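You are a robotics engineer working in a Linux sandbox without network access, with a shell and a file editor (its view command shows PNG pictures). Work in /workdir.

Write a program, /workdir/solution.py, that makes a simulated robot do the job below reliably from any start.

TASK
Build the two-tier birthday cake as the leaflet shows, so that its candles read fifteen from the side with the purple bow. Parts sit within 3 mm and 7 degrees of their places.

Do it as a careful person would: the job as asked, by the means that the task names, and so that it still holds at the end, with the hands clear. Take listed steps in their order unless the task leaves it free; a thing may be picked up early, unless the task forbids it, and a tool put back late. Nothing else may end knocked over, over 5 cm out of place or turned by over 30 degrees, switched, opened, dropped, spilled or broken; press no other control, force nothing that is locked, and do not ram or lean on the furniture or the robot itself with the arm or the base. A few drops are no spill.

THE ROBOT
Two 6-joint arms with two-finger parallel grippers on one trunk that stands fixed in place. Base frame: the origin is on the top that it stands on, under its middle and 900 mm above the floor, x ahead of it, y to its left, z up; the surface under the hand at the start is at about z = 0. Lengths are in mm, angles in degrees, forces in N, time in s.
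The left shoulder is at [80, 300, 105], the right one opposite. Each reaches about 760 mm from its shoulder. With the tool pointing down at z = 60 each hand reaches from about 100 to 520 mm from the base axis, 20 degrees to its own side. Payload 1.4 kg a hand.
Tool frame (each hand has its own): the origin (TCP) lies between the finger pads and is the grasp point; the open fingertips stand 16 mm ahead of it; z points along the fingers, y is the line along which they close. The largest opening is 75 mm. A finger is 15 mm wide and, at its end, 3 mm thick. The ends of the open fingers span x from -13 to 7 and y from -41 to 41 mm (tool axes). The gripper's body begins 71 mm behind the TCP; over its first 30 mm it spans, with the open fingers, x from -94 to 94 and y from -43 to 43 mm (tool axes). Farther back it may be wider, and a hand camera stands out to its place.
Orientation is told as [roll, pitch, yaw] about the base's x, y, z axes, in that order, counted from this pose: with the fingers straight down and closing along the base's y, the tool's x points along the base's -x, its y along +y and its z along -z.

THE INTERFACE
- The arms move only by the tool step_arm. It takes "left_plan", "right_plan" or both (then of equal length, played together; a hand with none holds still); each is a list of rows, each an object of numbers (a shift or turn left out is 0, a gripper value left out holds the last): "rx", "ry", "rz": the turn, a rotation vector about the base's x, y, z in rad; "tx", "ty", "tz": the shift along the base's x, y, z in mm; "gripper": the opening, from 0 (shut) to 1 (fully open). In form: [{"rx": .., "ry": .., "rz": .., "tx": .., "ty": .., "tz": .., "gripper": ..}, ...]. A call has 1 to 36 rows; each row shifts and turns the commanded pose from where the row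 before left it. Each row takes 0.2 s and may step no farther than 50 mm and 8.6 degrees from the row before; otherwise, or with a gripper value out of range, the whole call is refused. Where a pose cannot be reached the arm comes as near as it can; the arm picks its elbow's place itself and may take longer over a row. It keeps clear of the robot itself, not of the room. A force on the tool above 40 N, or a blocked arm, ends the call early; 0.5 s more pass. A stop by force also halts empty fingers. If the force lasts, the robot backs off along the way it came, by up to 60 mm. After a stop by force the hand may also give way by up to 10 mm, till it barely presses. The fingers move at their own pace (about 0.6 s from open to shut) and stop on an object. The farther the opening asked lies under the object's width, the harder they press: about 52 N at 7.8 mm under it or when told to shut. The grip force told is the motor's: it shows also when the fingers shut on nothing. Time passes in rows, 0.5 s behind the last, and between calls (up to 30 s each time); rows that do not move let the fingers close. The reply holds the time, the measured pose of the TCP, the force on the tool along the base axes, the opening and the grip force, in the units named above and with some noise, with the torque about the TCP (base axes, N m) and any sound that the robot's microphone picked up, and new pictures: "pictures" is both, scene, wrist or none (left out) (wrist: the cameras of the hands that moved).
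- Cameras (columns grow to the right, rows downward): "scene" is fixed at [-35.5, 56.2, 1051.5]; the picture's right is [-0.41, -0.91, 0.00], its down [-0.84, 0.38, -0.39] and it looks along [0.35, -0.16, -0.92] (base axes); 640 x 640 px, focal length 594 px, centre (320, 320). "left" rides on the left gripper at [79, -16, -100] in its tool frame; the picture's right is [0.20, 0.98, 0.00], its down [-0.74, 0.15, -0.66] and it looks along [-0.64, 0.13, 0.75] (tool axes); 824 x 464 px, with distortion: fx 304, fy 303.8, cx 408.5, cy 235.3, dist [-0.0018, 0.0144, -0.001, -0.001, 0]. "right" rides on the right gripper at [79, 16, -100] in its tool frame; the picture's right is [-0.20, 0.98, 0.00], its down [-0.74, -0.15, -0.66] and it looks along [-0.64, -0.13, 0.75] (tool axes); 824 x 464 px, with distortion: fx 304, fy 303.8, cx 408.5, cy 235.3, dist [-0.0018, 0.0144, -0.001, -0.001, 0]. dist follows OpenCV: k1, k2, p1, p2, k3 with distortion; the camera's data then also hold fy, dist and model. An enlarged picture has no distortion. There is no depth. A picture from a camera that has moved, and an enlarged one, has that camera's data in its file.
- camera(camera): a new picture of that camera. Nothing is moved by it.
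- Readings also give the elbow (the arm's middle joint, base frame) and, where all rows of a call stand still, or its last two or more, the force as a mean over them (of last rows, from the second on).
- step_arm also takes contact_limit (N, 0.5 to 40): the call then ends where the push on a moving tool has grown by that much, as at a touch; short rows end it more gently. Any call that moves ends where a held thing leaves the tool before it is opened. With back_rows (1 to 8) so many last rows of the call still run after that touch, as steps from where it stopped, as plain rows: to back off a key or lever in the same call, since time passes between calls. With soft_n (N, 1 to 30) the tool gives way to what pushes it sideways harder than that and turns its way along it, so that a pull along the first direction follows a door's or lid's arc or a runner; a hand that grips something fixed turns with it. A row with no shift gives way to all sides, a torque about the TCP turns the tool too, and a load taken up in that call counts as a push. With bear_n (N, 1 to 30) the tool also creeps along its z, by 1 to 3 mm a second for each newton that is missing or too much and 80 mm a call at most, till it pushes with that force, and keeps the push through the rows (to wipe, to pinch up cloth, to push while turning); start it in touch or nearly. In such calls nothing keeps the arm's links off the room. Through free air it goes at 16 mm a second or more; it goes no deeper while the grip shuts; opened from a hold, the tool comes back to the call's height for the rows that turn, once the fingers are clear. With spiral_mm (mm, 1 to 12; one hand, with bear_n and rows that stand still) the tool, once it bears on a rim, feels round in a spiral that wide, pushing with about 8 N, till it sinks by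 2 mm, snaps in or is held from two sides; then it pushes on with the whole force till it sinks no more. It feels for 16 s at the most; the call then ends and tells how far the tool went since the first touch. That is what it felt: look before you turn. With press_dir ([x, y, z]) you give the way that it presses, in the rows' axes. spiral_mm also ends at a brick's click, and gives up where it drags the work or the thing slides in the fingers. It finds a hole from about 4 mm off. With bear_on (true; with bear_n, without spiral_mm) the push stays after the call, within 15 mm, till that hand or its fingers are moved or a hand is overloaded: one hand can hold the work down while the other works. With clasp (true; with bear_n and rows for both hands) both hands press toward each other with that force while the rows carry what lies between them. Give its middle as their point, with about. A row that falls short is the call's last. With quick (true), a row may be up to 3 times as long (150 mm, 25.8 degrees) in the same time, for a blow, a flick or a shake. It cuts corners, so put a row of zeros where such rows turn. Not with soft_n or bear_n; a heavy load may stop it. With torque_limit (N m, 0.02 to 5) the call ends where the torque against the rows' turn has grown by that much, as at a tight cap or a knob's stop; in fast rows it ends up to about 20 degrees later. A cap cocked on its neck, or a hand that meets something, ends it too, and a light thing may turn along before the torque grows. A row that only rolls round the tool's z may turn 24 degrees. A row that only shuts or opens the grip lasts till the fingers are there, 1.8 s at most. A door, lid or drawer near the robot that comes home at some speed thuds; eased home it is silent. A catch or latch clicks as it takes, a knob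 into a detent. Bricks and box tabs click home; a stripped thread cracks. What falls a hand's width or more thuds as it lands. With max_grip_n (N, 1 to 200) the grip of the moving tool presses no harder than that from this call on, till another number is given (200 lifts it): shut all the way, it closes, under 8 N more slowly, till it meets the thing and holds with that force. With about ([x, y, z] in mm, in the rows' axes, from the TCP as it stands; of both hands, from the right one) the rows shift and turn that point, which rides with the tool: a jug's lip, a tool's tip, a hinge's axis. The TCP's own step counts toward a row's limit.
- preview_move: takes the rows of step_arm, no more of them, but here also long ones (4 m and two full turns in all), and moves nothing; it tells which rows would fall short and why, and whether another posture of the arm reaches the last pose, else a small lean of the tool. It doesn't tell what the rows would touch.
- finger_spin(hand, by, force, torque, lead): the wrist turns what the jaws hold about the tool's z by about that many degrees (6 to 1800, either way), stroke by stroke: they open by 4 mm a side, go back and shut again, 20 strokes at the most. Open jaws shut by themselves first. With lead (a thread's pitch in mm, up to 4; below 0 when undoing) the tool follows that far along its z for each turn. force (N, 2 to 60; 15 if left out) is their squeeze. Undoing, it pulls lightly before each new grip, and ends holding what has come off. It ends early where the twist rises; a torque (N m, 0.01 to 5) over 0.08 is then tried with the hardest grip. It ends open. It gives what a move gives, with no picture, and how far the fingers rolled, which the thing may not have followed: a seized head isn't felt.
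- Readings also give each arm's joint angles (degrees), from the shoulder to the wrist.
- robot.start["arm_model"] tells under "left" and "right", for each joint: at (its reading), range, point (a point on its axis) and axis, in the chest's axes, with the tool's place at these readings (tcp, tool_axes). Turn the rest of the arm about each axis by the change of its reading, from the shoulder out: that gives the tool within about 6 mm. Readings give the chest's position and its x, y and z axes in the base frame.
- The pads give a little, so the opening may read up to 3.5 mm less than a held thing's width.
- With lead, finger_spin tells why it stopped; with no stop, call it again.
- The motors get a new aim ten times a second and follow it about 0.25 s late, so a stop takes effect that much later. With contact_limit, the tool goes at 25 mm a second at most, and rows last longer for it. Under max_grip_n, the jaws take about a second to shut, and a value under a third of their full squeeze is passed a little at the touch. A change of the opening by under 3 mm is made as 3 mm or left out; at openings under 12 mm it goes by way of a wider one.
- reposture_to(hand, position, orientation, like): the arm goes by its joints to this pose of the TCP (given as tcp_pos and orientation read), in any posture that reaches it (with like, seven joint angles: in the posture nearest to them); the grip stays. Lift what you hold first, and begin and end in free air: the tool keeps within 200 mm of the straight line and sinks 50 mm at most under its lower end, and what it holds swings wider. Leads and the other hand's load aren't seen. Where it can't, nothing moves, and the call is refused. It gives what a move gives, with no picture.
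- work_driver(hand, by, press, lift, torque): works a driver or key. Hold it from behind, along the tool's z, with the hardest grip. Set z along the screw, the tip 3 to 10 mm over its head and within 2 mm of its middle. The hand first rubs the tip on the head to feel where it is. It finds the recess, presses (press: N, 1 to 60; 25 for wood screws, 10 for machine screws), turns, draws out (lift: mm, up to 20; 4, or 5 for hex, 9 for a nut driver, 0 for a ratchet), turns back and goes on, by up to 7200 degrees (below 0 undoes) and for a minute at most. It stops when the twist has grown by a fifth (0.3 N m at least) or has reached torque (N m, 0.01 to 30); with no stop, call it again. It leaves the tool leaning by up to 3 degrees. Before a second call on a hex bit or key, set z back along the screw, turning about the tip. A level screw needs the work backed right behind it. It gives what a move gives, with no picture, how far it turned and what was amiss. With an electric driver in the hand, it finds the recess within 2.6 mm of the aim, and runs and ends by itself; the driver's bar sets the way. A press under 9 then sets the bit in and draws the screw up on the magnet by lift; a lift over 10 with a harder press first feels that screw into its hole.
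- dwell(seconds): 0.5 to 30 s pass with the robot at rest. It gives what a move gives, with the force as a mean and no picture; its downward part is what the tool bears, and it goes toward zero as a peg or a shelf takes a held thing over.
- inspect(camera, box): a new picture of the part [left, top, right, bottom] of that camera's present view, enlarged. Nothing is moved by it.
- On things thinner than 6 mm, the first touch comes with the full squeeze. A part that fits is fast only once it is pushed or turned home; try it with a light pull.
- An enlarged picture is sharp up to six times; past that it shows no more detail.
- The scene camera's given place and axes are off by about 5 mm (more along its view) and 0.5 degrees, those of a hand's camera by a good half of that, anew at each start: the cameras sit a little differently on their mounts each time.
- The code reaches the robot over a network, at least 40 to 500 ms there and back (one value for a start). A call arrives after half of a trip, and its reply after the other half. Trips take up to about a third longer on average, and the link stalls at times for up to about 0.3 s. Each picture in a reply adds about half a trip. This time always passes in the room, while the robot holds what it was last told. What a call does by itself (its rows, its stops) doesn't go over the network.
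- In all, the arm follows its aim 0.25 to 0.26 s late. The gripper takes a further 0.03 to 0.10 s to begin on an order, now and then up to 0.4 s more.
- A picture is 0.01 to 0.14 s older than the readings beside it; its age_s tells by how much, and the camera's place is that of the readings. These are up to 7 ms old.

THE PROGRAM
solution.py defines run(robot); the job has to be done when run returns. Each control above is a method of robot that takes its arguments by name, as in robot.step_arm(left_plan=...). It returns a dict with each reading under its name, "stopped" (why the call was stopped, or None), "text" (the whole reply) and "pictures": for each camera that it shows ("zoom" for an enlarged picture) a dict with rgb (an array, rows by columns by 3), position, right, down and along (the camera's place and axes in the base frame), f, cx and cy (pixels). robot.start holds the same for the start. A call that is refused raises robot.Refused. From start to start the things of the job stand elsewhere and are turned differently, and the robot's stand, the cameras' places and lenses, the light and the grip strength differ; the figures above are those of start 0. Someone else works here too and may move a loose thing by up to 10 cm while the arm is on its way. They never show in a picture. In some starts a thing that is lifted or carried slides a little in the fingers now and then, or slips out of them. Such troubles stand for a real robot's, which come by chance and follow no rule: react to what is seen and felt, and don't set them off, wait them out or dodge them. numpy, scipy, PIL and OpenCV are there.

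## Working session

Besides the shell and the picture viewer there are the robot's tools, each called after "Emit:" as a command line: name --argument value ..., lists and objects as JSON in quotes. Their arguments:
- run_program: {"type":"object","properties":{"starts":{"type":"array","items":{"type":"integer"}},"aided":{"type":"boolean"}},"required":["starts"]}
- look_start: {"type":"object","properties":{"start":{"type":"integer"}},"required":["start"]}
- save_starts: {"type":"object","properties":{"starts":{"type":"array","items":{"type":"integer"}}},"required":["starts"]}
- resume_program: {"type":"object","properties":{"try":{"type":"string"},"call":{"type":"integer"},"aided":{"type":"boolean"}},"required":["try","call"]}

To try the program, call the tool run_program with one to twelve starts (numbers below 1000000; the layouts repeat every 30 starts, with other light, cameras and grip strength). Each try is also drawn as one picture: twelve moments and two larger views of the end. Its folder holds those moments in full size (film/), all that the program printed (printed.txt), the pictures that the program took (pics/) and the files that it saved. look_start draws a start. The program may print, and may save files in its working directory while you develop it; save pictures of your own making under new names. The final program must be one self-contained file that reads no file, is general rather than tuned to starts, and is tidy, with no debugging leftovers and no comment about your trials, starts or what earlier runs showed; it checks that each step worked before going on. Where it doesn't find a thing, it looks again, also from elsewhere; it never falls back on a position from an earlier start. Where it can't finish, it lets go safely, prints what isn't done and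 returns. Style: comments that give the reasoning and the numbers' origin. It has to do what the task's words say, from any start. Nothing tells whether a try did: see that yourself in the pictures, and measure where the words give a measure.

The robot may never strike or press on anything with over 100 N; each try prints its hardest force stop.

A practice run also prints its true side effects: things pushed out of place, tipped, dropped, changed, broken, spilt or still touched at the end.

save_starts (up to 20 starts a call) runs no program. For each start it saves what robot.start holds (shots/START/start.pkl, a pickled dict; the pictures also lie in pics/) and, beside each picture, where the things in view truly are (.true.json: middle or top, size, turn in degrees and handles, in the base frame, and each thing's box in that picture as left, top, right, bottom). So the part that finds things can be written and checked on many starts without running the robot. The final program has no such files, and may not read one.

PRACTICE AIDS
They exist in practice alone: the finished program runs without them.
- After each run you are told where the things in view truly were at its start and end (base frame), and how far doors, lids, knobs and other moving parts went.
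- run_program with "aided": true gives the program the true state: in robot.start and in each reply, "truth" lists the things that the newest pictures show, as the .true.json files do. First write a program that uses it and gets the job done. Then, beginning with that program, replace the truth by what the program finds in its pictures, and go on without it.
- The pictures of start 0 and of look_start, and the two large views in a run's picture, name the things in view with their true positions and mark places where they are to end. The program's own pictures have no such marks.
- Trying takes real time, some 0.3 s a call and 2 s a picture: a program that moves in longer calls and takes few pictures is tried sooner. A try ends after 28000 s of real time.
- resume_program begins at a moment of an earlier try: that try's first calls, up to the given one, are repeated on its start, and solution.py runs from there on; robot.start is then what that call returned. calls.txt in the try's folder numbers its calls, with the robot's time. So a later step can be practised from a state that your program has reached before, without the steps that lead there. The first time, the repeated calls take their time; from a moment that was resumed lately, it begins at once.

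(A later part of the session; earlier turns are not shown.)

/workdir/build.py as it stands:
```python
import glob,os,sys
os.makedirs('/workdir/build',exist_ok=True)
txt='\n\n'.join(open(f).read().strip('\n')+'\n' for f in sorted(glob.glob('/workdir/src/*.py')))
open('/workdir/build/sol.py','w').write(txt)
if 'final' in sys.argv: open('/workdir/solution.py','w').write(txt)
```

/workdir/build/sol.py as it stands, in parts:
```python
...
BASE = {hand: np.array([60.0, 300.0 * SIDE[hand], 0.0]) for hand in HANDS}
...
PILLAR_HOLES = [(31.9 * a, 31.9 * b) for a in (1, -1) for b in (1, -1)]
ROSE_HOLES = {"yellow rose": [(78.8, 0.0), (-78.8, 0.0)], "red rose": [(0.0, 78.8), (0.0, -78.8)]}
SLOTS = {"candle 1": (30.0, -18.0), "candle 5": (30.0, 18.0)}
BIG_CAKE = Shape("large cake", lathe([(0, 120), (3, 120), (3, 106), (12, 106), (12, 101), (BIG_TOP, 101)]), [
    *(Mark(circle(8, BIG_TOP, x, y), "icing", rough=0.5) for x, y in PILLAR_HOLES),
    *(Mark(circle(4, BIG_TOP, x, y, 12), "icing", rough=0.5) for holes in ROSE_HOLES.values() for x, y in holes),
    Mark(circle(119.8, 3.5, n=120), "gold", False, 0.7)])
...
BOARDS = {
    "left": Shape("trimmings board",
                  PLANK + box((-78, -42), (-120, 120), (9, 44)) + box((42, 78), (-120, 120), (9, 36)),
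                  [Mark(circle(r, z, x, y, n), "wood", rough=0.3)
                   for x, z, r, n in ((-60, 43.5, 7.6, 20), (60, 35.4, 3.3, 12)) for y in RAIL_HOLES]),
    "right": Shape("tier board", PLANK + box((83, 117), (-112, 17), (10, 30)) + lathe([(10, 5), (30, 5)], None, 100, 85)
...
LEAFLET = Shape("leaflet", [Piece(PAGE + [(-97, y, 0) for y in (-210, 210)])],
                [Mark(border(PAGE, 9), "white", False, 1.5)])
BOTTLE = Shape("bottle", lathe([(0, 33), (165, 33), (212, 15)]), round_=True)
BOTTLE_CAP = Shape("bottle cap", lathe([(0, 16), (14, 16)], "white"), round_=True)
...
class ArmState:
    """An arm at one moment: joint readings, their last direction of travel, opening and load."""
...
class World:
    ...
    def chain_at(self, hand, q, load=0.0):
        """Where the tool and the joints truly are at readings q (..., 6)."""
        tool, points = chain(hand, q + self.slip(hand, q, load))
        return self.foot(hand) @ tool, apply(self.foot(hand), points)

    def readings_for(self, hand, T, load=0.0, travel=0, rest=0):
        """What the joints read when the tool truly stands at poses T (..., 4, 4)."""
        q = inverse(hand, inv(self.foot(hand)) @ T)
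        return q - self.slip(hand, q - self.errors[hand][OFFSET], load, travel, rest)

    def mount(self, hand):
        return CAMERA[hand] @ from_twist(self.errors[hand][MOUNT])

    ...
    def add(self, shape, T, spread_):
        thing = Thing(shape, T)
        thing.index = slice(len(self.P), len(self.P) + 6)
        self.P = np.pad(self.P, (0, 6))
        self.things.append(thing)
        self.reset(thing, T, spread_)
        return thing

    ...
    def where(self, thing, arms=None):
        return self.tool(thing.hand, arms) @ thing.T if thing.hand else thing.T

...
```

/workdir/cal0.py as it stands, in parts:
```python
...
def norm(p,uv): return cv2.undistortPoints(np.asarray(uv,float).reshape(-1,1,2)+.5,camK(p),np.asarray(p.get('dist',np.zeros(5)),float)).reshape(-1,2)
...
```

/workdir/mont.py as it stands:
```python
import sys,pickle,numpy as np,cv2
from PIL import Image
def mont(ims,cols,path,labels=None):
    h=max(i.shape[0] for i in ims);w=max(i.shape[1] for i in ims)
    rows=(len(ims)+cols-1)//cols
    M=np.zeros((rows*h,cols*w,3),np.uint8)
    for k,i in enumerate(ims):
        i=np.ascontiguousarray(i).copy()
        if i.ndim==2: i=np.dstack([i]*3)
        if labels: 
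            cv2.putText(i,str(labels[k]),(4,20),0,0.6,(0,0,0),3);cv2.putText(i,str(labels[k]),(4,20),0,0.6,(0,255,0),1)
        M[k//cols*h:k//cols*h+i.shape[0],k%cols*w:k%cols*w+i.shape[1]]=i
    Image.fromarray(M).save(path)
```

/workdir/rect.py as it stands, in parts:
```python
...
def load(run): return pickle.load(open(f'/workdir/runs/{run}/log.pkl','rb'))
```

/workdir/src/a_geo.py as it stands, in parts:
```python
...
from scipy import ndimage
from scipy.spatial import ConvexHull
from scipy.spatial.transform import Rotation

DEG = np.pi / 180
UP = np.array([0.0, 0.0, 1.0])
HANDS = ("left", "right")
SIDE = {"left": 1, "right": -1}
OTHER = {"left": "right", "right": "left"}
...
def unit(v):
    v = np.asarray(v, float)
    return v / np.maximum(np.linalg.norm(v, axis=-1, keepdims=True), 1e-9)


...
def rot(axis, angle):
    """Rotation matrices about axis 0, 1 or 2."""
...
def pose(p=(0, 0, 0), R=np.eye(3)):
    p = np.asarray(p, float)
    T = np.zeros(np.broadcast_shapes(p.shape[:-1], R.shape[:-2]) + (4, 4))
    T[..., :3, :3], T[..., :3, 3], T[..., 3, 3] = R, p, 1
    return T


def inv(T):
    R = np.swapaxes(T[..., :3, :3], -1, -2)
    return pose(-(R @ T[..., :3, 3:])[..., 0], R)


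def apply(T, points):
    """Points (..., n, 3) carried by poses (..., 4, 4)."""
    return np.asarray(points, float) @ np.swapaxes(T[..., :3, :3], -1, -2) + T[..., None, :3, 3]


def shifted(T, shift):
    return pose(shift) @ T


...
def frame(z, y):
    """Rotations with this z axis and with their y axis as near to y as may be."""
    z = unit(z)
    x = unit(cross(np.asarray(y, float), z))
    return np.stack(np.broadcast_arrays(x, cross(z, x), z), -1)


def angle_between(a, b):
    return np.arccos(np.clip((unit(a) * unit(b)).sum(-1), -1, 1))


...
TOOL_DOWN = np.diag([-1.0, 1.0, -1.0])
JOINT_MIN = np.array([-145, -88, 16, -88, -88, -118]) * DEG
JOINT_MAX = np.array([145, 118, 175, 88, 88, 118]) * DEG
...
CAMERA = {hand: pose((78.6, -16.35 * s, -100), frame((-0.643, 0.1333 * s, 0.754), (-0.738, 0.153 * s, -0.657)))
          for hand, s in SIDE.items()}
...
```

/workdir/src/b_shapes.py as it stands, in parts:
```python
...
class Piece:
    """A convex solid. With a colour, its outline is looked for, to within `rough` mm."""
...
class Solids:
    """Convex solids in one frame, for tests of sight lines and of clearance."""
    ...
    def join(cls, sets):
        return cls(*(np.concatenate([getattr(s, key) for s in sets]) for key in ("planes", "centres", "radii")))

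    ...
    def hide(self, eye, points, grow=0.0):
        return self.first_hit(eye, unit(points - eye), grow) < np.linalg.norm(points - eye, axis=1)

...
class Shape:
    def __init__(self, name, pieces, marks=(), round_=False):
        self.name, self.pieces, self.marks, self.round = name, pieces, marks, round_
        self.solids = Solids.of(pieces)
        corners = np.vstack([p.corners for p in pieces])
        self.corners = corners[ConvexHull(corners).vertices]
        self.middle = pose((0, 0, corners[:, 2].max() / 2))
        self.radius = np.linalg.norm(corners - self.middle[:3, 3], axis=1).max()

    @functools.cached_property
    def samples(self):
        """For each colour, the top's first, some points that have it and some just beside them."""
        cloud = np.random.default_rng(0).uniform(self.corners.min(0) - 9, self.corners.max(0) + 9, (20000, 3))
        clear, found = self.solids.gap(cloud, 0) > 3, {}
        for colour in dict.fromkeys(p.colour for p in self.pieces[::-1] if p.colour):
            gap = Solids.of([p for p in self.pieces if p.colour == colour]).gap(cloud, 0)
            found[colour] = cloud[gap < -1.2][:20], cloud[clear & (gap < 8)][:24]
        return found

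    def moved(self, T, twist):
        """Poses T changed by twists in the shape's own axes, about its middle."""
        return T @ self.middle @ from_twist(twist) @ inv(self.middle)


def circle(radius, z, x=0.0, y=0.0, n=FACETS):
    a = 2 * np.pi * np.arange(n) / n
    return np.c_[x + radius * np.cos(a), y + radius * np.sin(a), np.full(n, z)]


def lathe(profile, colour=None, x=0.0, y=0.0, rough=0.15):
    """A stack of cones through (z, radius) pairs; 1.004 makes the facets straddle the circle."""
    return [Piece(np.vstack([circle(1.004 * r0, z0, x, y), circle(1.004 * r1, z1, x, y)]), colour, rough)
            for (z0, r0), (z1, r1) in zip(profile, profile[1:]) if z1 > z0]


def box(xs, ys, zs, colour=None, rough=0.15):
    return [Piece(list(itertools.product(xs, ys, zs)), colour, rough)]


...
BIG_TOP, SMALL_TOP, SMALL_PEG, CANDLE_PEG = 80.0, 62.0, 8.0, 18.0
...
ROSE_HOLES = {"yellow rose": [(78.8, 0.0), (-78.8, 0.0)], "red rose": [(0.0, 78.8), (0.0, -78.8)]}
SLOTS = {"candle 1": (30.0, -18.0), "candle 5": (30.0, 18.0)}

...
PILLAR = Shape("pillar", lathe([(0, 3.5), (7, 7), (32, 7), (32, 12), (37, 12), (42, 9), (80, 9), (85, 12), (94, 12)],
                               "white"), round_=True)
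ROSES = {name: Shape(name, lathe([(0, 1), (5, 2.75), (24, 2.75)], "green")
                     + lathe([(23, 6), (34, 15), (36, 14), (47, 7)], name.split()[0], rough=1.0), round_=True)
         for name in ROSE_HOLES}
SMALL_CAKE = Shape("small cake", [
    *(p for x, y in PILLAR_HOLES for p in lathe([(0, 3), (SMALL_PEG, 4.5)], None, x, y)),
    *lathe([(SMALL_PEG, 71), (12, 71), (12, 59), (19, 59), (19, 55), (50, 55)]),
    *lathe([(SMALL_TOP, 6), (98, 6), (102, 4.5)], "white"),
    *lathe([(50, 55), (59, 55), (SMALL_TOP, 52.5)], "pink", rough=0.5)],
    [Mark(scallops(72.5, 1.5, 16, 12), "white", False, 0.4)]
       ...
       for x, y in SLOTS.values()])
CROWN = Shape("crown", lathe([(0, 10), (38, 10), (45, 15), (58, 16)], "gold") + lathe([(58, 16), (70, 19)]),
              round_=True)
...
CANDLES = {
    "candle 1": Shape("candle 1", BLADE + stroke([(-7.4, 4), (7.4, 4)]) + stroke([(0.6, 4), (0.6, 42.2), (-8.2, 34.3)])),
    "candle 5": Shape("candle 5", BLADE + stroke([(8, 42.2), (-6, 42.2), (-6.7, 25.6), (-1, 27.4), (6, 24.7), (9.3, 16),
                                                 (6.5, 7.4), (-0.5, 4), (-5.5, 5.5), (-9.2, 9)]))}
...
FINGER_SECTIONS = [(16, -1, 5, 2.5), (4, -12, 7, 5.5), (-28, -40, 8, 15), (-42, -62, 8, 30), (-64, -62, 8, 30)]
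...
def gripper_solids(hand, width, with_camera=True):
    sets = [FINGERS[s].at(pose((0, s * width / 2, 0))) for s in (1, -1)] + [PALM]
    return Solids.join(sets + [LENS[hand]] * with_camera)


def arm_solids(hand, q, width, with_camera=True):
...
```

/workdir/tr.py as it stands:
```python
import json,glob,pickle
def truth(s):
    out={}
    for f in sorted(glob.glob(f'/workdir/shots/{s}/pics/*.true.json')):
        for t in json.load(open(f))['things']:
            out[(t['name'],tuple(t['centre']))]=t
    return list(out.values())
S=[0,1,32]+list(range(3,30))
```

```bash
cd /workdir && python3 - <<'E'
s=open('src/b_shapes.py').read()
s=s.replace("lathe([(0, 1), (5, 2.75), (24, 2.75)], \"green\")","lathe([(0, 1), (5, 2.55), (24, 2.55)], \"green\")")
s=s.replace("lathe([(23, 6), (34, 15), (36, 14), (47, 7)], name.split()[0], rough=1.0)","lathe([(24, 7), (33, 15), (37, 15), (47, 7.5)], name.split()[0], rough=1.0)")
s=s.replace('lathe([(0, 10), (38, 10), (45, 15), (58, 16)], "gold")','lathe([(0, 9.6), (39, 9.6), (46, 15), (58, 16)], "gold", rough=0.25)')
s=s.replace("(12, 59), (19, 59), (19, 55), (50, 55)]","(12, 59), (19, 59), (19, 55.7), (50, 55.7)]").replace("[(50, 55), (59, 55), (SMALL_TOP, 52.5)]","[(50, 55.7), (59, 55.7), (SMALL_TOP, 52.5)]").replace("[(SMALL_TOP, 6), (98, 6), (102, 4.5)]","[(SMALL_TOP, 5.9), (98, 5.9), (102, 4.6)]")
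s=s.replace('''    def moved(self, T, twist):''','''    @functools.cached_property
    def skin(self):
        """Up to 60 corners, spread over the shape, that stand for it in tests of clearance."""
        corners = np.vstack([p.corners for p in self.pieces])
        chosen, apart = [], np.linalg.norm(corners - corners.mean(0), axis=1)
        while len(chosen) < 60 and apart.max() > 11:
            chosen.append(corners[apart.argmax()])
            apart = np.minimum(apart, np.linalg.norm(corners - chosen[-1], axis=1))
        return np.array(chosen)

    def moved(self, T, twist):''')
open('src/b_shapes.py','w').write(s)
s=open('src/a_geo.py').read()
s=s.replace("from scipy.spatial import ConvexHull\n","from scipy.sparse import csgraph\nfrom scipy.spatial import ConvexHull\n")
open('src/a_geo.py','w').write(s)
E
cat > src/e_plan.py <<'E'
# ---------------------------------------------------------------- clearance and routes

def finger_spheres():
    sections, rows = np.array(FINGER_SECTIONS[::-1], float), [(-80, 12, -53, 13)]
    for z in (14.7, 9, 2, -7, -17, -29, -48):
        x0, x1, thick = (np.interp(z, sections[:, 0], sections[:, k]) for k in (1, 2, 3))
        count = int(np.ceil((x1 - x0 - thick) / max(thick, 7))) + 1
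        rows += [(x, thick / 2, z, thick / 2) for x in np.linspace(x0 + thick / 2, x1 - thick / 2, count)]
    return np.array(rows)


# Spheres are rows (x, y, z, radius). Those away from the fingertips are drawn some mm too large.
FINGER_SPHERES = finger_spheres()
BODY_SPHERES = {hand: np.array([(x, y, -70, 20) for x in (-80, -56, -32, -9) for y in (-31, 0, 31)]
                               + [(-44, 0, z, 36) for z in (-105, -140, -175)] + [(87, -18 * s, -111, 27)]
                               + [(x, -7 * s, -113, 18) for x in (5, 30, 55)], float) for hand, s in SIDE.items()}
ALONG_LINKS = np.array([np.interp(np.r_[0.4:1:4j, 1.2:2:5j, 2.5, 3], range(4), row) for row in np.eye(4)]).T
LINK_RADIUS = 48

# The robot's own mast, and the back of the table, which is crowded with the kitchen's things.
ROOM = Solids.of([Piece(np.vstack([circle(65, 0, 15), circle(55, 630, -87, -13)]))]
                 + box((735, 1200), (-900, 900), (0, 450)) + box((530, 735), (-900, -200), (0, 170)))
MARGIN = 20          # in free moves: the arm trails its path by up to a degree, 9 mm at the hand
TRAVEL_COST = np.array([1.0, 1.0, 0.8, 0.6, 0.5, 0.4])
HOME = np.array([0, -10, 75, 75, 0, 0]) * DEG
PARK = {hand: np.array([35 * s, -30, 80, 75, 0, 0]) * DEG for hand, s in SIDE.items()}


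def hand_spheres(hand, tool, width):
    """The middles (..., n, 3) and the radii of a gripper's spheres; width may be an array too."""
    local = np.vstack([FINGER_SPHERES, FINGER_SPHERES * (1, -1, 1, 1), BODY_SPHERES[hand]])
    side = np.repeat([0.5, -0.5, 0], [len(FINGER_SPHERES)] * 2 + [len(BODY_SPHERES[hand])])
    return apply(tool, local[:, :3] + (np.asarray(width)[..., None] * side)[..., None] * (0, 1, 0)), local[:, 3]


def joint_room(q):
    """How far the nearest joint is from its limit. The elbow counts from 25 degrees short of straight."""
    return np.minimum(q - JOINT_MIN - np.array([0, 0, 10, 0, 0, 0]) * DEG, JOINT_MAX - q).min(-1)


class Space:
    """What one arm, with what it holds, has to keep clear of."""

    def __init__(self, world, hand, without=(), others=None):
        """others: the solids of the other arm, if it is not to be taken as it stands."""
        self.world, self.hand = world, hand
        held = [t for t in world.things if t.hand == hand]
        self.load = sum(MASS[t.shape] for t in held)
        self.held = np.vstack([np.zeros((0, 3))] + [apply(t.T, t.shape.skin) for t in held if t not in without])
        if others is None:
            others = [world.arm_solids(OTHER[hand], world.arms[OTHER[hand]])]
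        self.solids = Solids.join([ROOM] + world.solids(list(without) + held) + others)

    def joints(self, tool):
        return self.world.readings_for(self.hand, tool, self.load)

    def gap(self, q, width, far=MARGIN + 5.0):
        """The least gap at readings q (n, 6); minus infinity where a joint is at its limit."""
        gaps, inside = np.full(len(q), -np.inf), joint_room(q) > 2 * DEG
        if not inside.any():
            return gaps
        tool, points = self.world.chain_at(self.hand, q[inside], self.load)
        middles, radii = hand_spheres(self.hand, tool, np.broadcast_to(width, len(q))[inside])
        middles, radii = np.hstack([middles, apply(tool, self.held)]), np.r_[radii, np.ones(len(self.held))]
        # The hand against the arm's own foot and upper arm.
        own = np.hstack([points[:, :1] * (1, 1, 0.3), points[:, :1], (ALONG_LINKS @ points)[:, :3]])
        near = np.linalg.norm(middles[:, ::2, None] - own[:, None], axis=-1) - radii[::2, None] - LINK_RADIUS
        middles, radii = np.hstack([middles, ALONG_LINKS @ points]), np.r_[radii, np.full(len(ALONG_LINKS), LINK_RADIUS)]
        gaps[inside] = np.minimum(np.minimum(self.solids.gap(middles, radii, far), middles[..., 2] - radii).min(1),
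                                  near.min((1, 2)))
        return gaps


def route(space, width, start, goal, joints=lambda q: q, weights=TRAVEL_COST, lift=None):
    """Clear straight legs between two states, by a lazily tested roadmap; None if there are none.

    The states are joint readings, unless `joints` makes readings of them. Detours are sought
    toward the state `lift`.
    """
    rng, ends = space.world.rng, np.array([start, goal])
    lift = np.r_[(start[0] + goal[0]) / 2, HOME[1:]] if lift is None else lift
    tight = np.minimum(space.gap(joints(ends), width), MARGIN)
    if tight[1] < 0:
        return None
    tight[0] = max(tight[0], -30)

    def is_clear(states):
        # Near its ends a route may be as tight as they are.
        away = np.linalg.norm((states[:, None] - ends) * weights, axis=-1)
        return space.gap(joints(states), width) > np.minimum(MARGIN, (tight - 2 + 50 * away).min(1))

    nodes, lengths, tested = ends, np.zeros((0, 0)), set()
    for _ in range(6):
        every = np.linalg.norm((nodes[:, None] - nodes) * weights, axis=-1) + 0.15
        every[:len(lengths), :len(lengths)] = lengths
        lengths = every
        for _ in range(60):
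            before, path = csgraph.dijkstra(lengths, indices=0, return_predecessors=True)[1], [1]
            while path[0] > 0:
                path.insert(0, before[path[0]])
            if path[0] < 0:
                break
            for a, b in zip(path, path[1:]):
                if (a, b) not in tested and not is_clear(np.linspace(nodes[a], nodes[b], int(lengths[a, b] / 0.04) + 2)).all():
                    lengths[a, b] = lengths[b, a] = 0
                    break
                tested.add((a, b))
            else:
                return [joints(np.linspace(nodes[a], nodes[b], 60)) for a, b in zip(path, path[1:])]
        more = start + (goal - start) * np.clip(rng.uniform(-0.5, 1.5, (120, 1)), 0, 1)
        size = rng.uniform(0.15, 1, (120, 1))
        more += (lift - more) * size * rng.uniform(0, 1, more.shape) + 0.2 * size * rng.standard_normal(more.shape) / weights
        nodes = np.vstack([nodes, more[is_clear(more)][:25]])
    return None


def level_route(space, width, start, goal):
    """A route between two tool poses that turns the held thing about the vertical alone."""
    def joints(states):
        return space.joints(pose(states[:, :3], rot(2, states[:, 3]) @ start[:3, :3]))

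    turn = goal[:3, :3] @ start[:3, :3].T
    turn = np.arctan2(turn[1, 0], turn[0, 0])
    for turn in (turn, turn - 2 * np.pi * np.sign(turn)):
        a, b = np.r_[start[:3, 3], 0], np.r_[goal[:3, 3], turn]
        legs = route(space, width, a, b, joints, np.array([1 / 350] * 3 + [0.4]), np.r_[(a + b)[:2] / 2, b[2] + 30, turn / 2])
        if legs and np.abs(np.diff(np.vstack(legs), axis=0)).max() < 30 * DEG:
            return legs
    return None


def viewpoint(space, points, seen_from=(), distance=(190, 300), rise=(20, 60), blockers=None, facing=None):
    """Readings from which the hand's camera sees most of the points, and from a new side.

    Gives a few, the best first. facing: the points' normals, if they lie on a surface.
    """
    world, hand, rng, count = space.world, space.hand, space.world.rng, 4000
    middle, high, around = points.mean(0), rng.uniform(*rise, count) * DEG, rng.uniform(0, 2 * np.pi, count)
    outward = np.c_[np.cos(high) * np.cos(around), np.cos(high) * np.sin(around), np.sin(high)]
    away = rng.uniform(*distance, count)
    # The fingers fill the picture's lower middle, so the points go into its upper half.
    R = (frame(-outward, -UP) @ rot(2, rng.normal(0, 1.0, count)) @ rot(0, -rng.uniform(5, 22, count) * DEG)
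         @ rot(1, rng.uniform(-25, 25, count) * DEG))
    cameras = pose(middle + outward * away[:, None], R)
    q = space.joints(cameras @ inv(world.mount(hand)))
    cost = away / distance[0] + 0.35 * np.linalg.norm((q - world.arms[hand].q) * TRAVEL_COST, axis=1)
    for eye in seen_from:
        cost += 2 * np.abs(outward @ unit(eye - middle)) ** 3
    usable = np.flatnonzero(joint_room(q) > 6 * DEG)
    usable = usable[np.argsort(cost[usable])[:400]]
    usable = usable[space.gap(q[usable], world.arms[hand].width) > MARGIN]
    usable = np.r_[usable[:30], rng.permutation(usable[30:])[:40]]
    own = gripper_solids(hand, world.arms[hand].width, False).at(inv(world.mount(hand)))
    for k in usable:
        eye, local = cameras[k, :3, 3], apply(inv(cameras[k]), points)
        shown = ((np.abs(local[:, :2]) < local[:, 2:] * (1.2, 0.68)).all(1) & ~own.hide(np.zeros(3), local, 2)
                 & ~(blockers or space.solids).hide(eye, points, 1))
        cost[k] += 8 * (1 - np.mean(shown * (1 if facing is None else (facing * unit(eye - points)).sum(1) > 0.25)))
    return q[usable[np.argsort(cost[usable])[:4]]]


# ---------------------------------------------------------------- grips

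MASS = {SMALL_CAKE: 0.25, PILLAR: 0.02, CROWN: 0.03, **dict.fromkeys([*ROSES.values(), *CANDLES.values()], 0.01)}
SINKS = {SMALL_CAKE: SMALL_PEG, PILLAR: 32, CROWN: 40,
         **dict.fromkeys(ROSES.values(), 24), **dict.fromkeys(CANDLES.values(), CANDLE_PEG)}
ALL_ROUND = np.arange(0, 360, 15)
# Where a shape is gripped: height on its axis, width there, turns about the axis, and a cost.
STATIONS = {
    PILLAR: [(89, 24, ALL_ROUND, 0), (68, 18, ALL_ROUND, 0), (56, 18, ALL_ROUND, 0.2), (16, 14, ALL_ROUND, 1)],
    SMALL_CAKE: [(85, 12, ALL_ROUND, 0)],
    CROWN: [(52, 31, ALL_ROUND, 0.5), (62, 36, ALL_ROUND, 1), (24, 19.2, ALL_ROUND, 0), (10, 19.2, ALL_ROUND, 0.5)],
    **dict.fromkeys(ROSES.values(), [(35, 30, ALL_ROUND, 0), (10, 5.1, ALL_ROUND, 1)]),
    CANDLES["candle 1"]: [(z, 12, (90, 270), cost) for z, cost in ((30, 0.5), (42, 0), (55, 0.3))] + [(37, 9.4, (0, 180), 1.5)],
    CANDLES["candle 5"]: [(z, 12, (90, 270), cost) for z, cost in ((27, 0.5), (42, 0), (57, 0.3))] + [(32, 27, (0, 180), 1.5)]}
SPARE = 14           # by so much the fingers open wider than the part: twice the hand's error, on each side
BACK, LIFT = 45, 45  # the straight ways in and out: longer than any peg


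class Grips:
    """All ways to grip a shape. T[kind, spin] are the tool's poses in the shape's frame.

    Only a round shape has more than one spin: it may be put down at another than it was taken.
    """

    def __init__(self, T, width, cost):
        self.T, self.width, self.cost = np.array(T), np.array(width, float), np.array(cost, float)

    @staticmethod
    @functools.cache
    def of(shape):
        rows = []
        for (height, width, spins, cost), lean, back in itertools.product(STATIONS[shape], range(-165, 181, 15), (0, 7)):
            T = pose((0, 0, height), rot(2, np.array(spins) * DEG) @ rot(1, lean * DEG) @ TOOL_DOWN) @ pose((1.5, 0, -back))
            # The fingers must shut on this station first, and pass the rest of the shape on their way in.
            shut = shape.solids.gap(*hand_spheres("left", T[0], width)).min()
            passing = shape.solids.gap(*hand_spheres("left", T[0] @ pose(np.outer(range(0, -BACK, -7), UP)), width + SPARE)).min()
            if shut > -0.8 and passing > 3:
                rows += [(T, width, cost + back / 14)] if shape.round else [(t[None], width, cost + back / 14) for t in T]
        return Grips(*zip(*rows))

    @classmethod
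    def present(cls, thing, width):
        spins = ALL_ROUND * DEG if thing.shape.round else np.zeros(1)
        return cls([pose(R=rot(2, spins)) @ inv(thing.T)], [width], [0])


def stance_cost(space, tool, width, rises):
    """The cost of tool poses (..., 4, 4) that are entered along the fingers and left upward, or the reverse."""
    shape, tool = tool.shape[:-2], tool.reshape(-1, 4, 4)
    width, alive, cost = np.broadcast_to(width, shape).ravel(), np.arange(len(tool)), np.full(len(tool), np.inf)
    gap, room = np.full(len(tool), 14.0), np.full(len(tool), 14 * DEG)
    for back, rise in [(0, 0), (BACK, 0), (BACK / 2, 0)] + [(0, rise) for rise in rises]:
        q = space.joints(shifted(tool[alive] @ pose((0, 0, -back)), rise * UP))
        gap[alive] = np.minimum(gap[alive], space.gap(q, width[alive] + SPARE * (rise == 0), 14))
        room[alive] = np.minimum(room[alive], joint_room(q))
        alive = alive[(gap[alive] > 2) & (room[alive] > 3.5 * DEG)]
    cost[alive] = (4 * ((14 - gap) / 12) ** 3 + 2.5 * (1 - room / (14 * DEG)) ** 2)[alive]
    return cost.reshape(shape)


def pick_costs(world, hand, thing, grips, without=()):
    space = Space(world, hand, [thing, *without], [])
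    return stance_cost(space, thing.T @ grips.T, grips.width[:, None], (LIFT / 2, LIFT)) + grips.cost[:, None]


def place_costs(world, hand, thing, grips, seat):
    space, depth = Space(world, hand, [thing], []), SINKS[thing.shape]
    space.load, tool = MASS[thing.shape], seat @ grips.T
    # A push along the fingers is steadiest, and the camera sees the peg best from the side.
    eye = unit(apply(tool, CAMERA[hand][None, :3, 3])[..., 0, :] - seat[:3, 3])
    return (stance_cost(space, tool, grips.width[:, None], (depth / 2 + 7, depth + 22))
            + 1.2 * (1 + tool[..., 2, 2]) + 1.0 * np.abs(eye[..., 2]) ** 4)


class Plan:
    """The next thing to do with a part: which hand is to hold it where, at which pose of the part."""

    def __init__(self, cost=np.inf, hand=None, grip=None, width=None, at=None):
        self.cost, self.hand, self.grip, self.width, self.at = cost, hand, grip, width, at


def plan_handover(world, giver, thing, given, costs, taking):
    """The best meeting of the hands, if the giver may have the kinds of grip `given` at these costs.

    taking: the cost of placing the part with each of the other hand's grips. Gives the giver's
    kind, and the taker's plan.
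    """
    taker, grips, rng, pairs = OTHER[giver], Grips.of(thing.shape), world.rng, []
    kinds = np.flatnonzero(np.isfinite(taking))
    if not len(kinds):
        return None, Plan()
    tools = grips.T[kinds] @ pose(np.outer((0, -15, -30), UP))[:, None, None]
    for k in np.argsort(costs)[:min(16, np.isfinite(costs).sum())]:
        solids = Solids.join([gripper_solids(giver, given.width[k] + spare).at(given.T[k, 0] @ pose((0, 0, -back)))
                              for spare, back in ((0, 0), (SPARE, 0), (SPARE, 20))])
        gap = solids.gap(*hand_spheres(taker, tools, grips.width[kinds, None] + SPARE), 12).min((0, -1))
        total = np.where(gap > 3, costs[k] + (taking + grips.cost)[kinds, None] + 4 * ((12 - gap) / 9) ** 2, np.inf)
        total = (total + rng.uniform(0, 0.5, total.shape)).ravel()
        pairs += [(total[i], k, kinds[i // gap.shape[1]], i % gap.shape[1]) for i in np.argsort(total)[:12] if total[i] < np.inf]
    meetings = pose(rng.uniform((200, -220, 130), (420, 220, 360), (2500, 3)), Rotation.random(2500, random_state=rng).as_matrix())
    spaces, best = {hand: Space(world, hand, [thing], []) for hand in HANDS}, (None, Plan())
    for cost, k, kind, spin in sorted(pairs)[:50]:
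        if cost > best[1].cost:
            break
        holds = {giver: (given.T[k, 0], given.width[k]), taker: (grips.T[kind, spin], grips.width[kind])}
        at, extra = meetings, 0
        for hand, (grip, _) in holds.items():
            at = at[joint_room(spaces[hand].joints(at @ grip)) > 8 * DEG]
        at = at[:40]
        if not len(at):
            continue
        for hand, (grip, width) in holds.items():
            extra = extra + stance_cost(spaces[hand], at @ grip, width, ())
            extra = extra + np.where(spaces[hand].gap(spaces[hand].joints(at @ grip), width) > MARGIN, 0, np.inf)
        extra = extra + at[:, 2, 3] / 300
        for i in np.argsort(extra)[:3]:
            if cost + extra[i] < best[1].cost:
                q = {hand: spaces[hand].joints(at[i] @ grip) for hand, (grip, _) in holds.items()}
                arm = world.arm_solids(giver, ArmState(q[giver], 0, given.width[k]))
                if Space(world, taker, [thing], [arm]).gap(q[taker][None], grips.width[kind])[0] > 2:
                    best = k, Plan(cost + extra[i], taker, *holds[taker], at[i])
    return best


HANDOVER_COST = 4.0      # about that of the tightest grip: a hand-over is one more thing that may fail


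def plan_pick(world, thing, seat, without=(), banned=()):
    """The best grip to lift a part with, for a way to its seat with that hand or by way of the other."""
    grips, best = Grips.of(thing.shape), Plan()
    picks = {hand: pick_costs(world, hand, thing, grips, without) for hand in HANDS}
    for hand, tool in banned:
        picks[hand] += 3 * (angle_between((thing.T @ grips.T)[..., :3, 2], tool[:3, 2]) < 20 * DEG)
    places = {hand: place_costs(world, hand, thing, grips, seat).min(1) for hand in HANDS}

    def plan(hand, kind, cost):
        return Plan(cost, hand, grips.T[kind, picks[hand][kind].argmin()], grips.width[kind], thing.T)

    for hand in HANDS:
        total = picks[hand].min(1) + places[hand]
        best = min(best, plan(hand, total.argmin(), total.min()), key=lambda p: p.cost)
    for hand in HANDS:
        if thing.shape is not SMALL_CAKE and picks[hand].min() + places[OTHER[hand]].min() + HANDOVER_COST + 1 < best.cost:
            kind, taken = plan_handover(world, hand, thing, grips, picks[hand].min(1) + HANDOVER_COST, places[OTHER[hand]])
            if taken.cost < best.cost:
                best = plan(hand, kind, taken.cost)
                best.via = taken
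    return best
E
cat > exp/t14.py <<'E'
import sys;sys.path.insert(0,'/workdir')
from dv import *
import tr
for sh in STATIONS:
    g=Grips.of(sh);print(sh.name,g.T.shape,len(sh.skin),{w:sorted(set(np.round(np.arctan2(-g.T[g.width==w,0,2,0],-g.T[g.width==w,0,2,2])/DEG).astype(int).tolist())) for w in sorted(set(g.width))})
E
python3 exp/t14.py
```

```text
pillar (106, 24, 4, 4) 15 {np.float64(14.0): [-180, -165, -150, -135, -120, -105, -90, -75, -60, 90, 105, 120, 135, 150, 165], np.float64(18.0): [-120, -105, -90, -75, -60, -45, -30, 60, 75, 90, 105, 120, 135, 150], np.float64(24.0): [-120, -105, -90, -75, -60, -45, -30, -15, 0, 15, 30, 45, 60, 75, 90, 105, 120, 135, 150]}
small cake (504, 1, 4, 4) 60 {np.float64(12.0): [-60, -45, -30, -15, 0, 15, 30, 45, 60, 75, 90]}
crown (116, 24, 4, 4) 24 {np.float64(19.2): [-180, -165, -150, -135, -120, -105, -90, -75, -60, -45, -30, 75, 90, 105, 120, 135, 150, 165], np.float64(31.0): [-120, -105, -90, -75, -60, 90, 105, 120, 135, 150, 165], np.float64(36.0): [-135, -120, -105, -90, -75, -60, -30, -15, 0, 15, 30, 45, 60, 75, 90, 105, 120, 135, 150]}
yellow rose (71, 24, 4, 4) 11 {np.float64(5.1): [-180, -165, -150, -135, -120, -105, -90, -75, -60, 105, 120, 135, 150, 165], np.float64(30.0): [-180, -165, -150, -135, -120, -105, -90, -75, -60, -45, -30, -15, 0, 15, 30, 45, 60, 75, 90, 105, 120, 135, 150, 165]}
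red rose (71, 24, 4, 4) 11 {np.float64(5.1): [-180, -165, -150, -135, -120, -105, -90, -75, -60, 105, 120, 135, 150, 165], np.float64(30.0): [-180, -165, -150, -135, -120, -105, -90, -75, -60, -45, -30, -15, 0, 15, 30, 45, 60, 75, 90, 105, 120, 135, 150, 165]}
candle 1 (280, 1, 4, 4) 9 {np.float64(9.4): [-75, 105], np.float64(12.0): [-180, -165, -150, -135, -120, -105, -90, -75, -60, -45, -30, -15, 0, 15, 30, 45, 60, 75, 90, 105, 120, 135, 150, 165]}
candle 5 (372, 1, 4, 4) 16 {np.float64(12.0): [-180, -165, -150, -135, -120, -105, -90, -75, -60, -45, -30, -15, 0, 15, 30, 45, 60, 75, 90, 105, 120, 135, 150, 165], np.float64(27.0): [-180, -165, -150, -135, -120, -105, -90, -75, -60, -45, -30, -15, 0, 15, 30, 45, 60, 75, 90, 105, 120, 135, 150, 165]}
```

```bash
cd /workdir && cat >> dv.py <<'E'
ALL={x.name:x for x in (BIG_CAKE,LEAFLET,*BOARDS.values(),*STATIONS,BOTTLE,BOTTLE_CAP)}
def loadw(f):
    w,V,TR=pickle.load(open(f,'rb'))
    for t in w.things: t.shape=ALL[t.shape.name]
    return w,V,TR
def lean(G): return int(round(np.arctan2(G[2,0],-G[2,2])/DEG))
E
cat > exp/t15.py <<'E'
import sys;sys.path.insert(0,'/workdir')
from dv import *
for s in map(int,sys.argv[1:]):
    w,V,TR=loadw(f'tmp/p{s}.pkl');t0=time.process_time();C=w.things[0].T;S=C@pose((0,0,142-8))
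    bd=w.things[1].T;w.add(BOTTLE,pose((678,bd[1,3]+49,0)),(1,1))
    seats=[(PILLAR,C@pose((x,y,48))) for x,y in PILLAR_HOLES]+[(ROSES[n],C@pose((x,y,56))) for n in ROSE_HOLES for x,y in ROSE_HOLES[n]]+[(SMALL_CAKE,S),(CROWN,S@pose((0,0,62)))]+[(CANDLES[n],S@pose((*SLOTS[n],44))) for n in SLOTS]
    done=[];o=[]
    for sh,seat in seats:
        T=[t for t in w.things if t.shape is sh and t not in done]
        if not T: o.append(sh.name[:3]+':none');continue
        t=T[0];p=plan_pick(w,t,seat)
        o.append(f"{sh.name[:3]}{np.arccos(t.T[2,2])/DEG:.0f}:{p.cost:.1f}"+(f"{p.hand[0]}{lean(p.grip)}/{p.width:.0f}" if p.hand else '')+(f">{lean(p.via.grip)}/{p.via.width:.0f}" if hasattr(p,'via') else ''))
        t.T=seat;done.append(t)
    print(s,round(np.arctan2(C[1,0],C[0,0])/DEG),*o,'t',round(time.process_time()-t0))
E
(python3 exp/t15.py 0 1 32 5 6 9 > tmp/o1 & sleep 1; python3 exp/t15.py 10 11 12 18 20 24 > tmp/o2; wait; cat tmp/o1 tmp/o2)
```

```text
0 -179 pil83:inf pil0:0.5l-30/24 pil0:0.5r-30/24 pil0:0.5l-30/24 yel63:inf yel60:inf red58:inf red60:6.6l-75/30 sma0:0.5r-45/12 cro84:2.3r-60/36 can1:16.2r0/12>-90/12 can1:inf t 2
1 177 pil90:inf pil100:9.1l-120/14>-30/24 pil0:0.5l-30/24 pil0:0.5l-30/24 yel44:5.5l30/30 yel50:inf red53:inf red:none sma0:0.5r-45/12 cro95:5.9r-90/19 can1:3.5l-60/12 can12:inf t 1
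32 177 pil1:0.5l-30/24 pil1:0.5l-30/24 pil1:0.5l-30/24 pil1:0.5l-30/24 yel137:11.6l-135/5>15/30 yel178:10.6l165/5>45/30 red70:inf red:none sma1:0.5r-45/12 cro1:1.4l-45/36 can1:3.0l-60/12 can2:inf t 2
5 99 pil102:7.1l-120/14>-30/24 pil67:2.7l45/18 pil0:0.5l-45/24 pil1:0.5l-45/24 yel136:9.9r-135/5>45/30 yel66:4.6r45/30 red140:9.7l120/5>45/30 red81:inf sma1:inf cro163:6.1r-150/19>-60/36 can1:inf can2:inf t 4
6 173 pil0:0.5r-30/24 pil0:0.5l-30/24 pil1:0.5l-45/24 pil1:0.5r-30/24 yel60:inf yel44:inf red61:inf red64:inf sma2:0.5r-45/12 cro1:1.4r-45/36 can2:15.6r0/12>-90/12 can10:inf t 1
9 -177 pil0:0.5l-30/24 pil90:inf pil1:0.5l-30/24 pil0:0.5l-30/24 yel61:inf yel126:10.4l-150/5>45/30 red136:9.5l-150/5>45/30 red160:12.4l150/5>45/30 sma0:0.5r-30/12 cro83:10.7l75/36>-90/19 can0:2.8l-60/12 can26:inf t 5
10 179 pil95:5.2l-60/24 pil100:5.2r-75/18 pil1:0.5l-45/24 pil179:5.7l-150/18>-30/24 yel138:inf yel90:6.7l45/30 red65:inf red179:9.7r135/5>45/30 sma1:0.5r-45/12 cro:none can1:15.8r0/12>-90/12 can23:inf t 4
11 -179 pil1:0.5l-30/24 pil44:1.1l-75/18 pil0:0.5r-45/24 pil0:0.5l-45/24 yel63:inf yel127:inf red20:inf red169:9.7r135/5>45/30 sma1:0.5r-30/12 cro103:inf can1:3.4l-60/12 can8:inf t 3
12 -178 pil62:10.2r75/14>-30/24 pil0:0.5l-30/24 pil1:0.5l-30/24 pil0:0.5l-30/24 yel88:7.5r-75/30 yel128:11.3l105/5>45/30 red62:inf red64:inf sma1:0.5r-30/12 cro81:2.3r-60/36 can2:16.6r0/12>-90/12 can4:inf t 3
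18 92 pil67:2.2l30/18 pil0:0.5l-30/24 pil1:0.5l-30/24 pil85:inf yel54:inf yel50:inf red85:13.8l105/5>30/30 red63:inf sma1:inf cro1:1.4r-45/36 can2:inf can2:inf t 1
20 5 pil90:9.3r90/18>-60/24 pil1:0.5l-45/24 pil0:0.5l-30/24 pil0:0.5l-45/24 yel91:11.9r90/5>45/30 yel60:7.2l-75/30 red137:11.5l-135/5>45/30 red92:10.4l105/5>45/30 sma3:inf cro84:2.2r-60/36 can2:inf can1:inf t 5
24 -178 pil1:0.5l-45/24 pil1:0.5r-30/24 pil0:0.5l-45/24 pil1:0.5l-30/24 yel86:6.3r45/30 yel129:inf red134:inf red136:10.9r180/5>45/30 sma3:0.5r-45/12 cro91:10.2r90/36>-90/19 can159:10.3r180/12>-75/12 can3:inf t 3
```

```bash
cd /workdir && cat > exp/t16.py <<'E'
import sys;sys.path.insert(0,'/workdir')
from dv import *
def summ(g,c):
    c=c.min(1);o={}
    for k in np.flatnonzero(np.isfinite(c)): 
        key=(int(g.width[k]),lean(g.T[k,0]));o[key]=min(o.get(key,99),c[k])
    return ' '.join(f'{a}/{b}:{v:.1f}' for (a,b),v in sorted(o.items()))
for s in map(int,sys.argv[1:]):
    w,V,TR=loadw(f'tmp/p{s}.pkl');t0=time.process_time();C=w.things[0].T;S=C@pose((0,0,142-8))
    seats=[(PILLAR,C@pose((x,y,48))) for x,y in PILLAR_HOLES]+[(ROSES[n],C@pose((x,y,56))) for n in ROSE_HOLES for x,y in ROSE_HOLES[n]]+[(SMALL_CAKE,S),(CROWN,S@pose((0,0,62)))]+[(CANDLES[n],S@pose((*SLOTS[n],44))) for n in SLOTS]
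    done=[]
    for sh,seat in seats:
        T=[t for t in w.things if t.shape is sh and t not in done]
        if not T: continue
        t=T[0];p=plan_pick(w,t,seat);g=Grips.of(sh)
        if p.cost>12:
            print(s,sh.name,(t.T@sh.middle)[:3,3].round(),t.T[:3,2].round(2))
            for h in HANDS: print('  pick',h,summ(g,pick_costs(w,h,t,g)));print('  place',h,summ(g,place_costs(w,h,t,g,seat)))
        t.T=seat;done.append(t)
E
python3 exp/t16.py 0 18 | cut -c1-220
```

```text
0 pillar [561.  84.  19.] [-0.98 -0.15  0.12]
  pick left 
  place left 18/-75:0.9 18/-60:0.6 18/30:1.7 18/45:1.5 24/-75:0.9 24/-60:0.7 24/-45:0.5 24/-30:0.5 24/45:1.7 24/60:2.8
  pick right 
  place right 18/-75:0.9 18/-60:0.6 18/30:1.1 18/45:1.3 18/60:1.7 24/-75:0.9 24/-60:0.7 24/-45:0.5 24/-30:0.5 24/-15:0.7 24/30:1.4 24/45:1.3 24/60:1.5
0 yellow rose [439.  -5.   9.] [-0.61  0.65  0.45]
  pick left 
  place left 30/-75:4.6 30/15:5.3
  pick right 
  place right 30/-75:5.3 30/15:4.6 30/30:4.0 30/45:3.3
0 yellow rose [493.  58.  11.] [-0.86 -0.08  0.5 ]
  pick left 
  place left 30/-75:4.5 30/30:4.3 30/45:3.7
  pick right 
  place right 30/45:4.7
0 red rose [416. 314.  20.] [0.43 0.73 0.53]
  pick left 30/-90:1.4 30/-75:1.8 30/-60:3.3 30/60:5.1
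  place left 
  pick right 
  place right 30/15:4.7 30/30:4.0 30/45:3.2
0 candle 1 [ 191. -321.   43.] [-0.01  0.02  1.  ]
  pick left 
  place left 12/-105:4.0 12/-90:2.4 12/-75:2.1 12/-60:1.9
  pick right 12/-15:1.1 12/0:0.7 12/15:0.9 12/30:1.8
  place right 
0 candle 5 [ 190. -397.   43.] [0.01 0.02 1.  ]
  pick left 
  place left 
  pick right 12/-45:1.3 12/-30:0.3 12/-15:0.3 12/0:0.4 12/15:0.5 12/30:0.3 12/45:1.5 27/-15:5.8 27/0:4.8 27/15:4.8
  place right 
18 pillar [467. 461.   9.] [-0.12  0.99  0.08]
  pick left 
  place left 24/-60:0.7 24/-45:0.5 24/-30:0.5 24/30:2.5
  pick right 
  place right 18/-75:0.9 18/-60:0.6 18/30:1.1 18/45:1.3 18/60:1.7 24/-90:1.2 24/-75:0.9 24/-60:0.7 24/-45:0.5 24/-30:0.5 24/-15:0.6 24/15:1.4 24/30:1.2 24/45:1.3 24/60:1.5 24/75:5.2
18 yellow rose [433. 181.  21.] [ 0.43 -0.69  0.59]
  pick left 
  place left 30/-75:4.6 30/15:5.2 30/30:4.1 30/45:3.3
  pick right 
  place right 30/45:4.7
18 yellow rose [313. 264.  20.] [-0.15 -0.76  0.64]
  pick left 30/60:4.4 30/75:3.7
  place left 
  pick right 
  place right 30/-75:4.8 30/15:4.6 30/30:4.0 30/45:3.2
18 red rose [426. 267.  24.] [0.43 0.9  0.08]
  pick left 5/-120:5.4 5/-105:5.1 5/75:5.8 5/90:4.1 5/105:4.0 30/90:3.8
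  place left 30/-75:4.6 30/15:4.9
  pick right 
  place right 30/-75:4.6 30/15:4.6 30/30:4.6
18 red rose [616. 201.  12.] [-0.86 -0.23  0.45]
  pick left 
  place left 30/45:5.1
  pick right 
  place right 30/-75:4.6 30/30:4.7 30/45:4.7
18 small cake [ 319. -327.   76.] [-0.02  0.01  1.  ]
  pick left 12/-75:0.0
  place left 12/-90:1.2 12/-75:0.9 12/-60:0.6 12/-45:0.5 12/-30:1.1 12/45:2.0 12/60:2.3
  pick right 12/-75:0.0 12/-60:0.0 12/-45:0.0 12/-30:0.0 12/-15:0.0 12/0:0.2 12/15:0.0 12/30:0.0 12/45:0.0 12/60:0.5
  place right 12/-90:1.2 12/-75:0.9 12/-60:0.6 12/-45:0.5 12/-30:0.5 12/30:2.5 12/45:2.2 12/60:2.0
18 candle 1 [ 170. -272.   43.] [-0.02  0.03  1.  ]
  pick left 12/-60:0.3 12/-45:0.3
  place left 
  pick right 12/30:2.0
  place right 
18 candle 5 [ 174. -349.   44.] [0.02 0.02 1.  ]
  pick left 12/-60:0.7
  place left 12/-75:2.1 12/-60:2.1 12/45:4.5
  pick right 12/-15:1.5 12/0:0.6 12/15:0.6 12/30:0.7 27/0:3.9 27/15:3.8 27/30:4.4
  place right 12/-75:2.1 12/-60:1.9 12/45:3.3
```

```bash
cd /workdir && python3 - <<'E'
s=open('src/e_plan.py').read()
s=s.replace("ALL_ROUND = np.arange(0, 360, 15)","ALL_ROUND = np.arange(0, 360, 10)")
s=s.replace("range(-165, 181, 15), (0, 7))","range(-170, 181, 10), (2, 10))")
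s=s.replace("cost + back / 14","cost + back / 16")
s=s.replace('''BACK, LIFT = 45, 45  # the straight ways in and out: longer than any peg
''','''LET_GO = 7           # and by so much to let go of it
BACK = 35            # the straight way in and out: the fingertips' 16 mm and the widest part's half
''')
old=s[s.index("def stance_cost("):s.index("class Plan:")]
new='''def stance_cost(space, tool, width, spare, rises):
    """The cost of tool poses (..., 4, 4) that are entered along the fingers and left upward, or the reverse."""
    shape, tool = tool.shape[:-2], tool.reshape(-1, 4, 4)
    width, alive, cost = np.broadcast_to(width, shape).ravel(), np.arange(len(tool)), np.full(len(tool), np.inf)
    gap, room = np.full(len(tool), 12.0), np.full(len(tool), 14 * DEG)
    for back, rise in [(0, 0), (BACK, 0), (BACK / 2, 0)] + [(0, rise) for rise in rises]:
        q = space.joints(shifted(tool[alive] @ pose((0, 0, -back)), rise * UP))
        gap[alive] = np.minimum(gap[alive], space.gap(q, width[alive] + spare * (rise == 0), 12))
        room[alive] = np.minimum(room[alive], joint_room(q))
        alive = alive[(gap[alive] > 1.5) & (room[alive] > 3 * DEG)]
    cost[alive] = (4 * ((12 - gap) / 10) ** 3 + 2.5 * (1 - room / (14 * DEG)) ** 2)[alive]
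    return cost.reshape(shape)


def lift_height(thing):
    """How far a part is lifted straight up: a standing one may stick in a hole as deep as its peg."""
    return 18 + SINKS[thing.shape] * (thing.T[2, 2] > 0.9 and thing.shape is not CROWN)


def pick_costs(world, hand, thing, grips, without=()):
    space, rise = Space(world, hand, [thing, *without], []), lift_height(thing)
    return stance_cost(space, thing.T @ grips.T, grips.width[:, None], SPARE, (rise / 2, rise)) + grips.cost[:, None]


def place_costs(world, hand, thing, grips, seat):
    space, depth = Space(world, hand, [thing], []), SINKS[thing.shape]
    space.load, tool = MASS[thing.shape], seat @ grips.T
    # A push along the fingers is steadiest, and the camera sees the peg best from the side.
    eye = unit(apply(tool, CAMERA[hand][None, :3, 3])[..., 0, :] - seat[:3, 3])
    return (stance_cost(space, tool, grips.width[:, None], LET_GO, (depth / 2 + 4, depth + 18))
            + 1.2 * (1 + tool[..., 2, 2]) + 1.0 * np.abs(eye[..., 2]) ** 4)


'''
s=s.replace(old,new)
s=s.replace("stance_cost(spaces[hand], at @ grip, width, ())","stance_cost(spaces[hand], at @ grip, width, SPARE, ())")
s=s.replace("for spare, back in ((0, 0), (SPARE, 0), (SPARE, 20))","for spare, back in ((0, 0), (LET_GO, 0), (LET_GO, 20))")
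open('src/e_plan.py','w').write(s)
E
cat > exp/t15.py <<'E'
import sys;sys.path.insert(0,'/workdir')
from dv import *
for s in map(int,sys.argv[1:]):
    w,V,TR=loadw(f'tmp/p{s}.pkl');t0=time.process_time();C=w.things[0].T;S=C@pose((0,0,142-8))
    bd=w.things[1].T;w.add(BOTTLE,pose((678,bd[1,3]+49,0)),(1,1))
    for t in w.things:
        if t.shape in CANDLES.values(): t.T=w.things[2].T@pose((100,-85 if '1' in t.shape.name else -10,12))
    far=lambda L:sorted(L,key=lambda a:-np.linalg.norm(a[1][:2,3]-BASE['left'][:2]))
    seats=far([(PILLAR,C@pose((x,y,48))) for x,y in PILLAR_HOLES])+far([(ROSES[n],C@pose((x,y,56))) for n in ROSE_HOLES for x,y in ROSE_HOLES[n]])+[(SMALL_CAKE,S),(CROWN,S@pose((0,0,62)))]+[(CANDLES[n],S@pose((*SLOTS[n],44))) for n in list(SLOTS)[::-1]]
    done=[];o=[]
    for sh,seat in seats:
        T=[t for t in w.things if t.shape is sh and t not in done]
        if not T: o.append(sh.name[:3]+':none');continue
        p,t=min(((plan_pick(w,t,seat),t) for t in T),key=lambda a:a[0].cost)
        o.append(f"{sh.name[:3]}{np.arccos(t.T[2,2])/DEG:.0f}:{p.cost:.1f}"+(f"{p.hand[0]}{lean(p.grip)}/{p.width:.0f}" if p.hand else '')+(f">{lean(p.via.grip)}/{p.via.width:.0f}" if hasattr(p,'via') else ''))
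        t.T=seat;done.append(t)
    print(s,round(np.arctan2(C[1,0],C[0,0])/DEG),*o,'t',round(time.process_time()-t0))
E
(python3 exp/t15.py 0 1 32 5 6 9 > tmp/o1 & sleep 1; python3 exp/t15.py 10 11 12 18 20 24 > tmp/o2; wait; cat tmp/o1 tmp/o2 | sed 's/pil[01]:0\.[0-9][lr]-[0-9]*\/24 //g')
```

```text
0 -179 pil83:8.3l60/14>-50/24 red58:inf yel63:4.4l40/30 yel60:inf red60:5.0l-70/30 sma0:0.6r-30/12 cro84:2.1r-50/36 can0:5.1r-50/27 can0:inf t 9
1 177 pil100:7.0l-110/14>-30/24 pil90:8.7l-110/18>-40/24 yel44:2.7l40/30 red53:inf red:none yel50:inf sma0:0.6r-40/12 cro95:3.9r-90/19 can0:inf can0:1.7l-60/12 t 10
32 177 yel137:8.5l-130/5>40/30 red70:inf red:none yel178:9.5l170/5>20/30 sma1:0.6l-40/12 cro1:1.5l-40/36 can0:13.1l-30/12>-80/12 can0:1.7l-60/12 t 8
5 99 pil67:1.8l40/18 pil102:6.7l-120/14>-30/24 yel66:2.7r40/30 red140:8.9l120/5>-10/30 red81:8.6l110/5>40/30 yel136:8.1l110/5>40/30 sma1:inf cro163:6.4r170/19>-60/36 can0:inf can0:inf t 24
6 173 red61:inf yel44:5.2l40/30 yel60:5.6l-70/30 red64:inf sma2:0.6r-30/12 cro1:1.6r-50/36 can0:inf can0:13.3r0/12>-90/12 t 5
9 -177 pil90:9.5l90/14>-40/24 red136:8.2l-160/5>40/30 yel61:6.4l40/30 yel126:8.4l120/5>10/30 red160:9.4l130/5>-20/30 sma0:0.6r-30/12 cro83:3.3r-100/31 can0:13.5l-50/12>-80/12 can0:1.7l-60/12 t 18
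10 179 pil100:3.3r-70/18 pil95:3.8l-60/24 pil179:5.5l-140/18>-40/24 red179:8.3l130/5>40/30 yel90:4.5l-70/30 yel138:inf red65:16.5l90/30>-10/30 sma1:0.6r-40/12 cro:none can0:4.8r-50/27 can0:inf t 15
11 -179 pil44:1.1l-70/18 red20:4.6r-40/30 yel63:16.1l100/30>-10/30 yel127:inf red169:8.7r140/5>40/30 sma1:0.6r-30/12 cro103:inf can0:15.4l-60/12>50/12 can0:3.1l-60/12 t 9
12 -178 pil62:1.8l-60/24 red62:inf yel88:3.5l40/30 yel128:8.3l110/5>40/30 red64:4.8l-40/30 sma1:0.6r-30/12 cro81:2.1r-50/36 can0:5.2r40/12 can0:inf t 7
18 92 pil67:2.2l40/18 pil85:4.0l-80/24 yel50:7.0r20/30 red63:4.9l40/30 red85:9.1l100/5>10/30 yel54:inf sma1:3.4r40/12 cro1:1.5r-40/36 can0:4.3r40/12 can0:20.2r20/12>-100/9 t 6
20 5 pil90:5.1r-80/18 red92:8.7l90/5>40/30 yel60:3.3l40/30 yel91:8.9l-120/5>40/30 red137:9.3r120/5>40/30 sma3:inf cro84:1.6r-50/36 can0:16.1r-30/12>-80/12 can0:inf t 16
24 -178 red136:8.6l-160/5>40/30 yel86:5.1l-70/30 yel129:17.8r100/30>-20/30 red134:13.6l-120/30>-10/30 sma3:0.6r-40/12 cro91:5.5r-100/31 can0:6.1r-50/27 can0:2.0l-60/12 t 6
```

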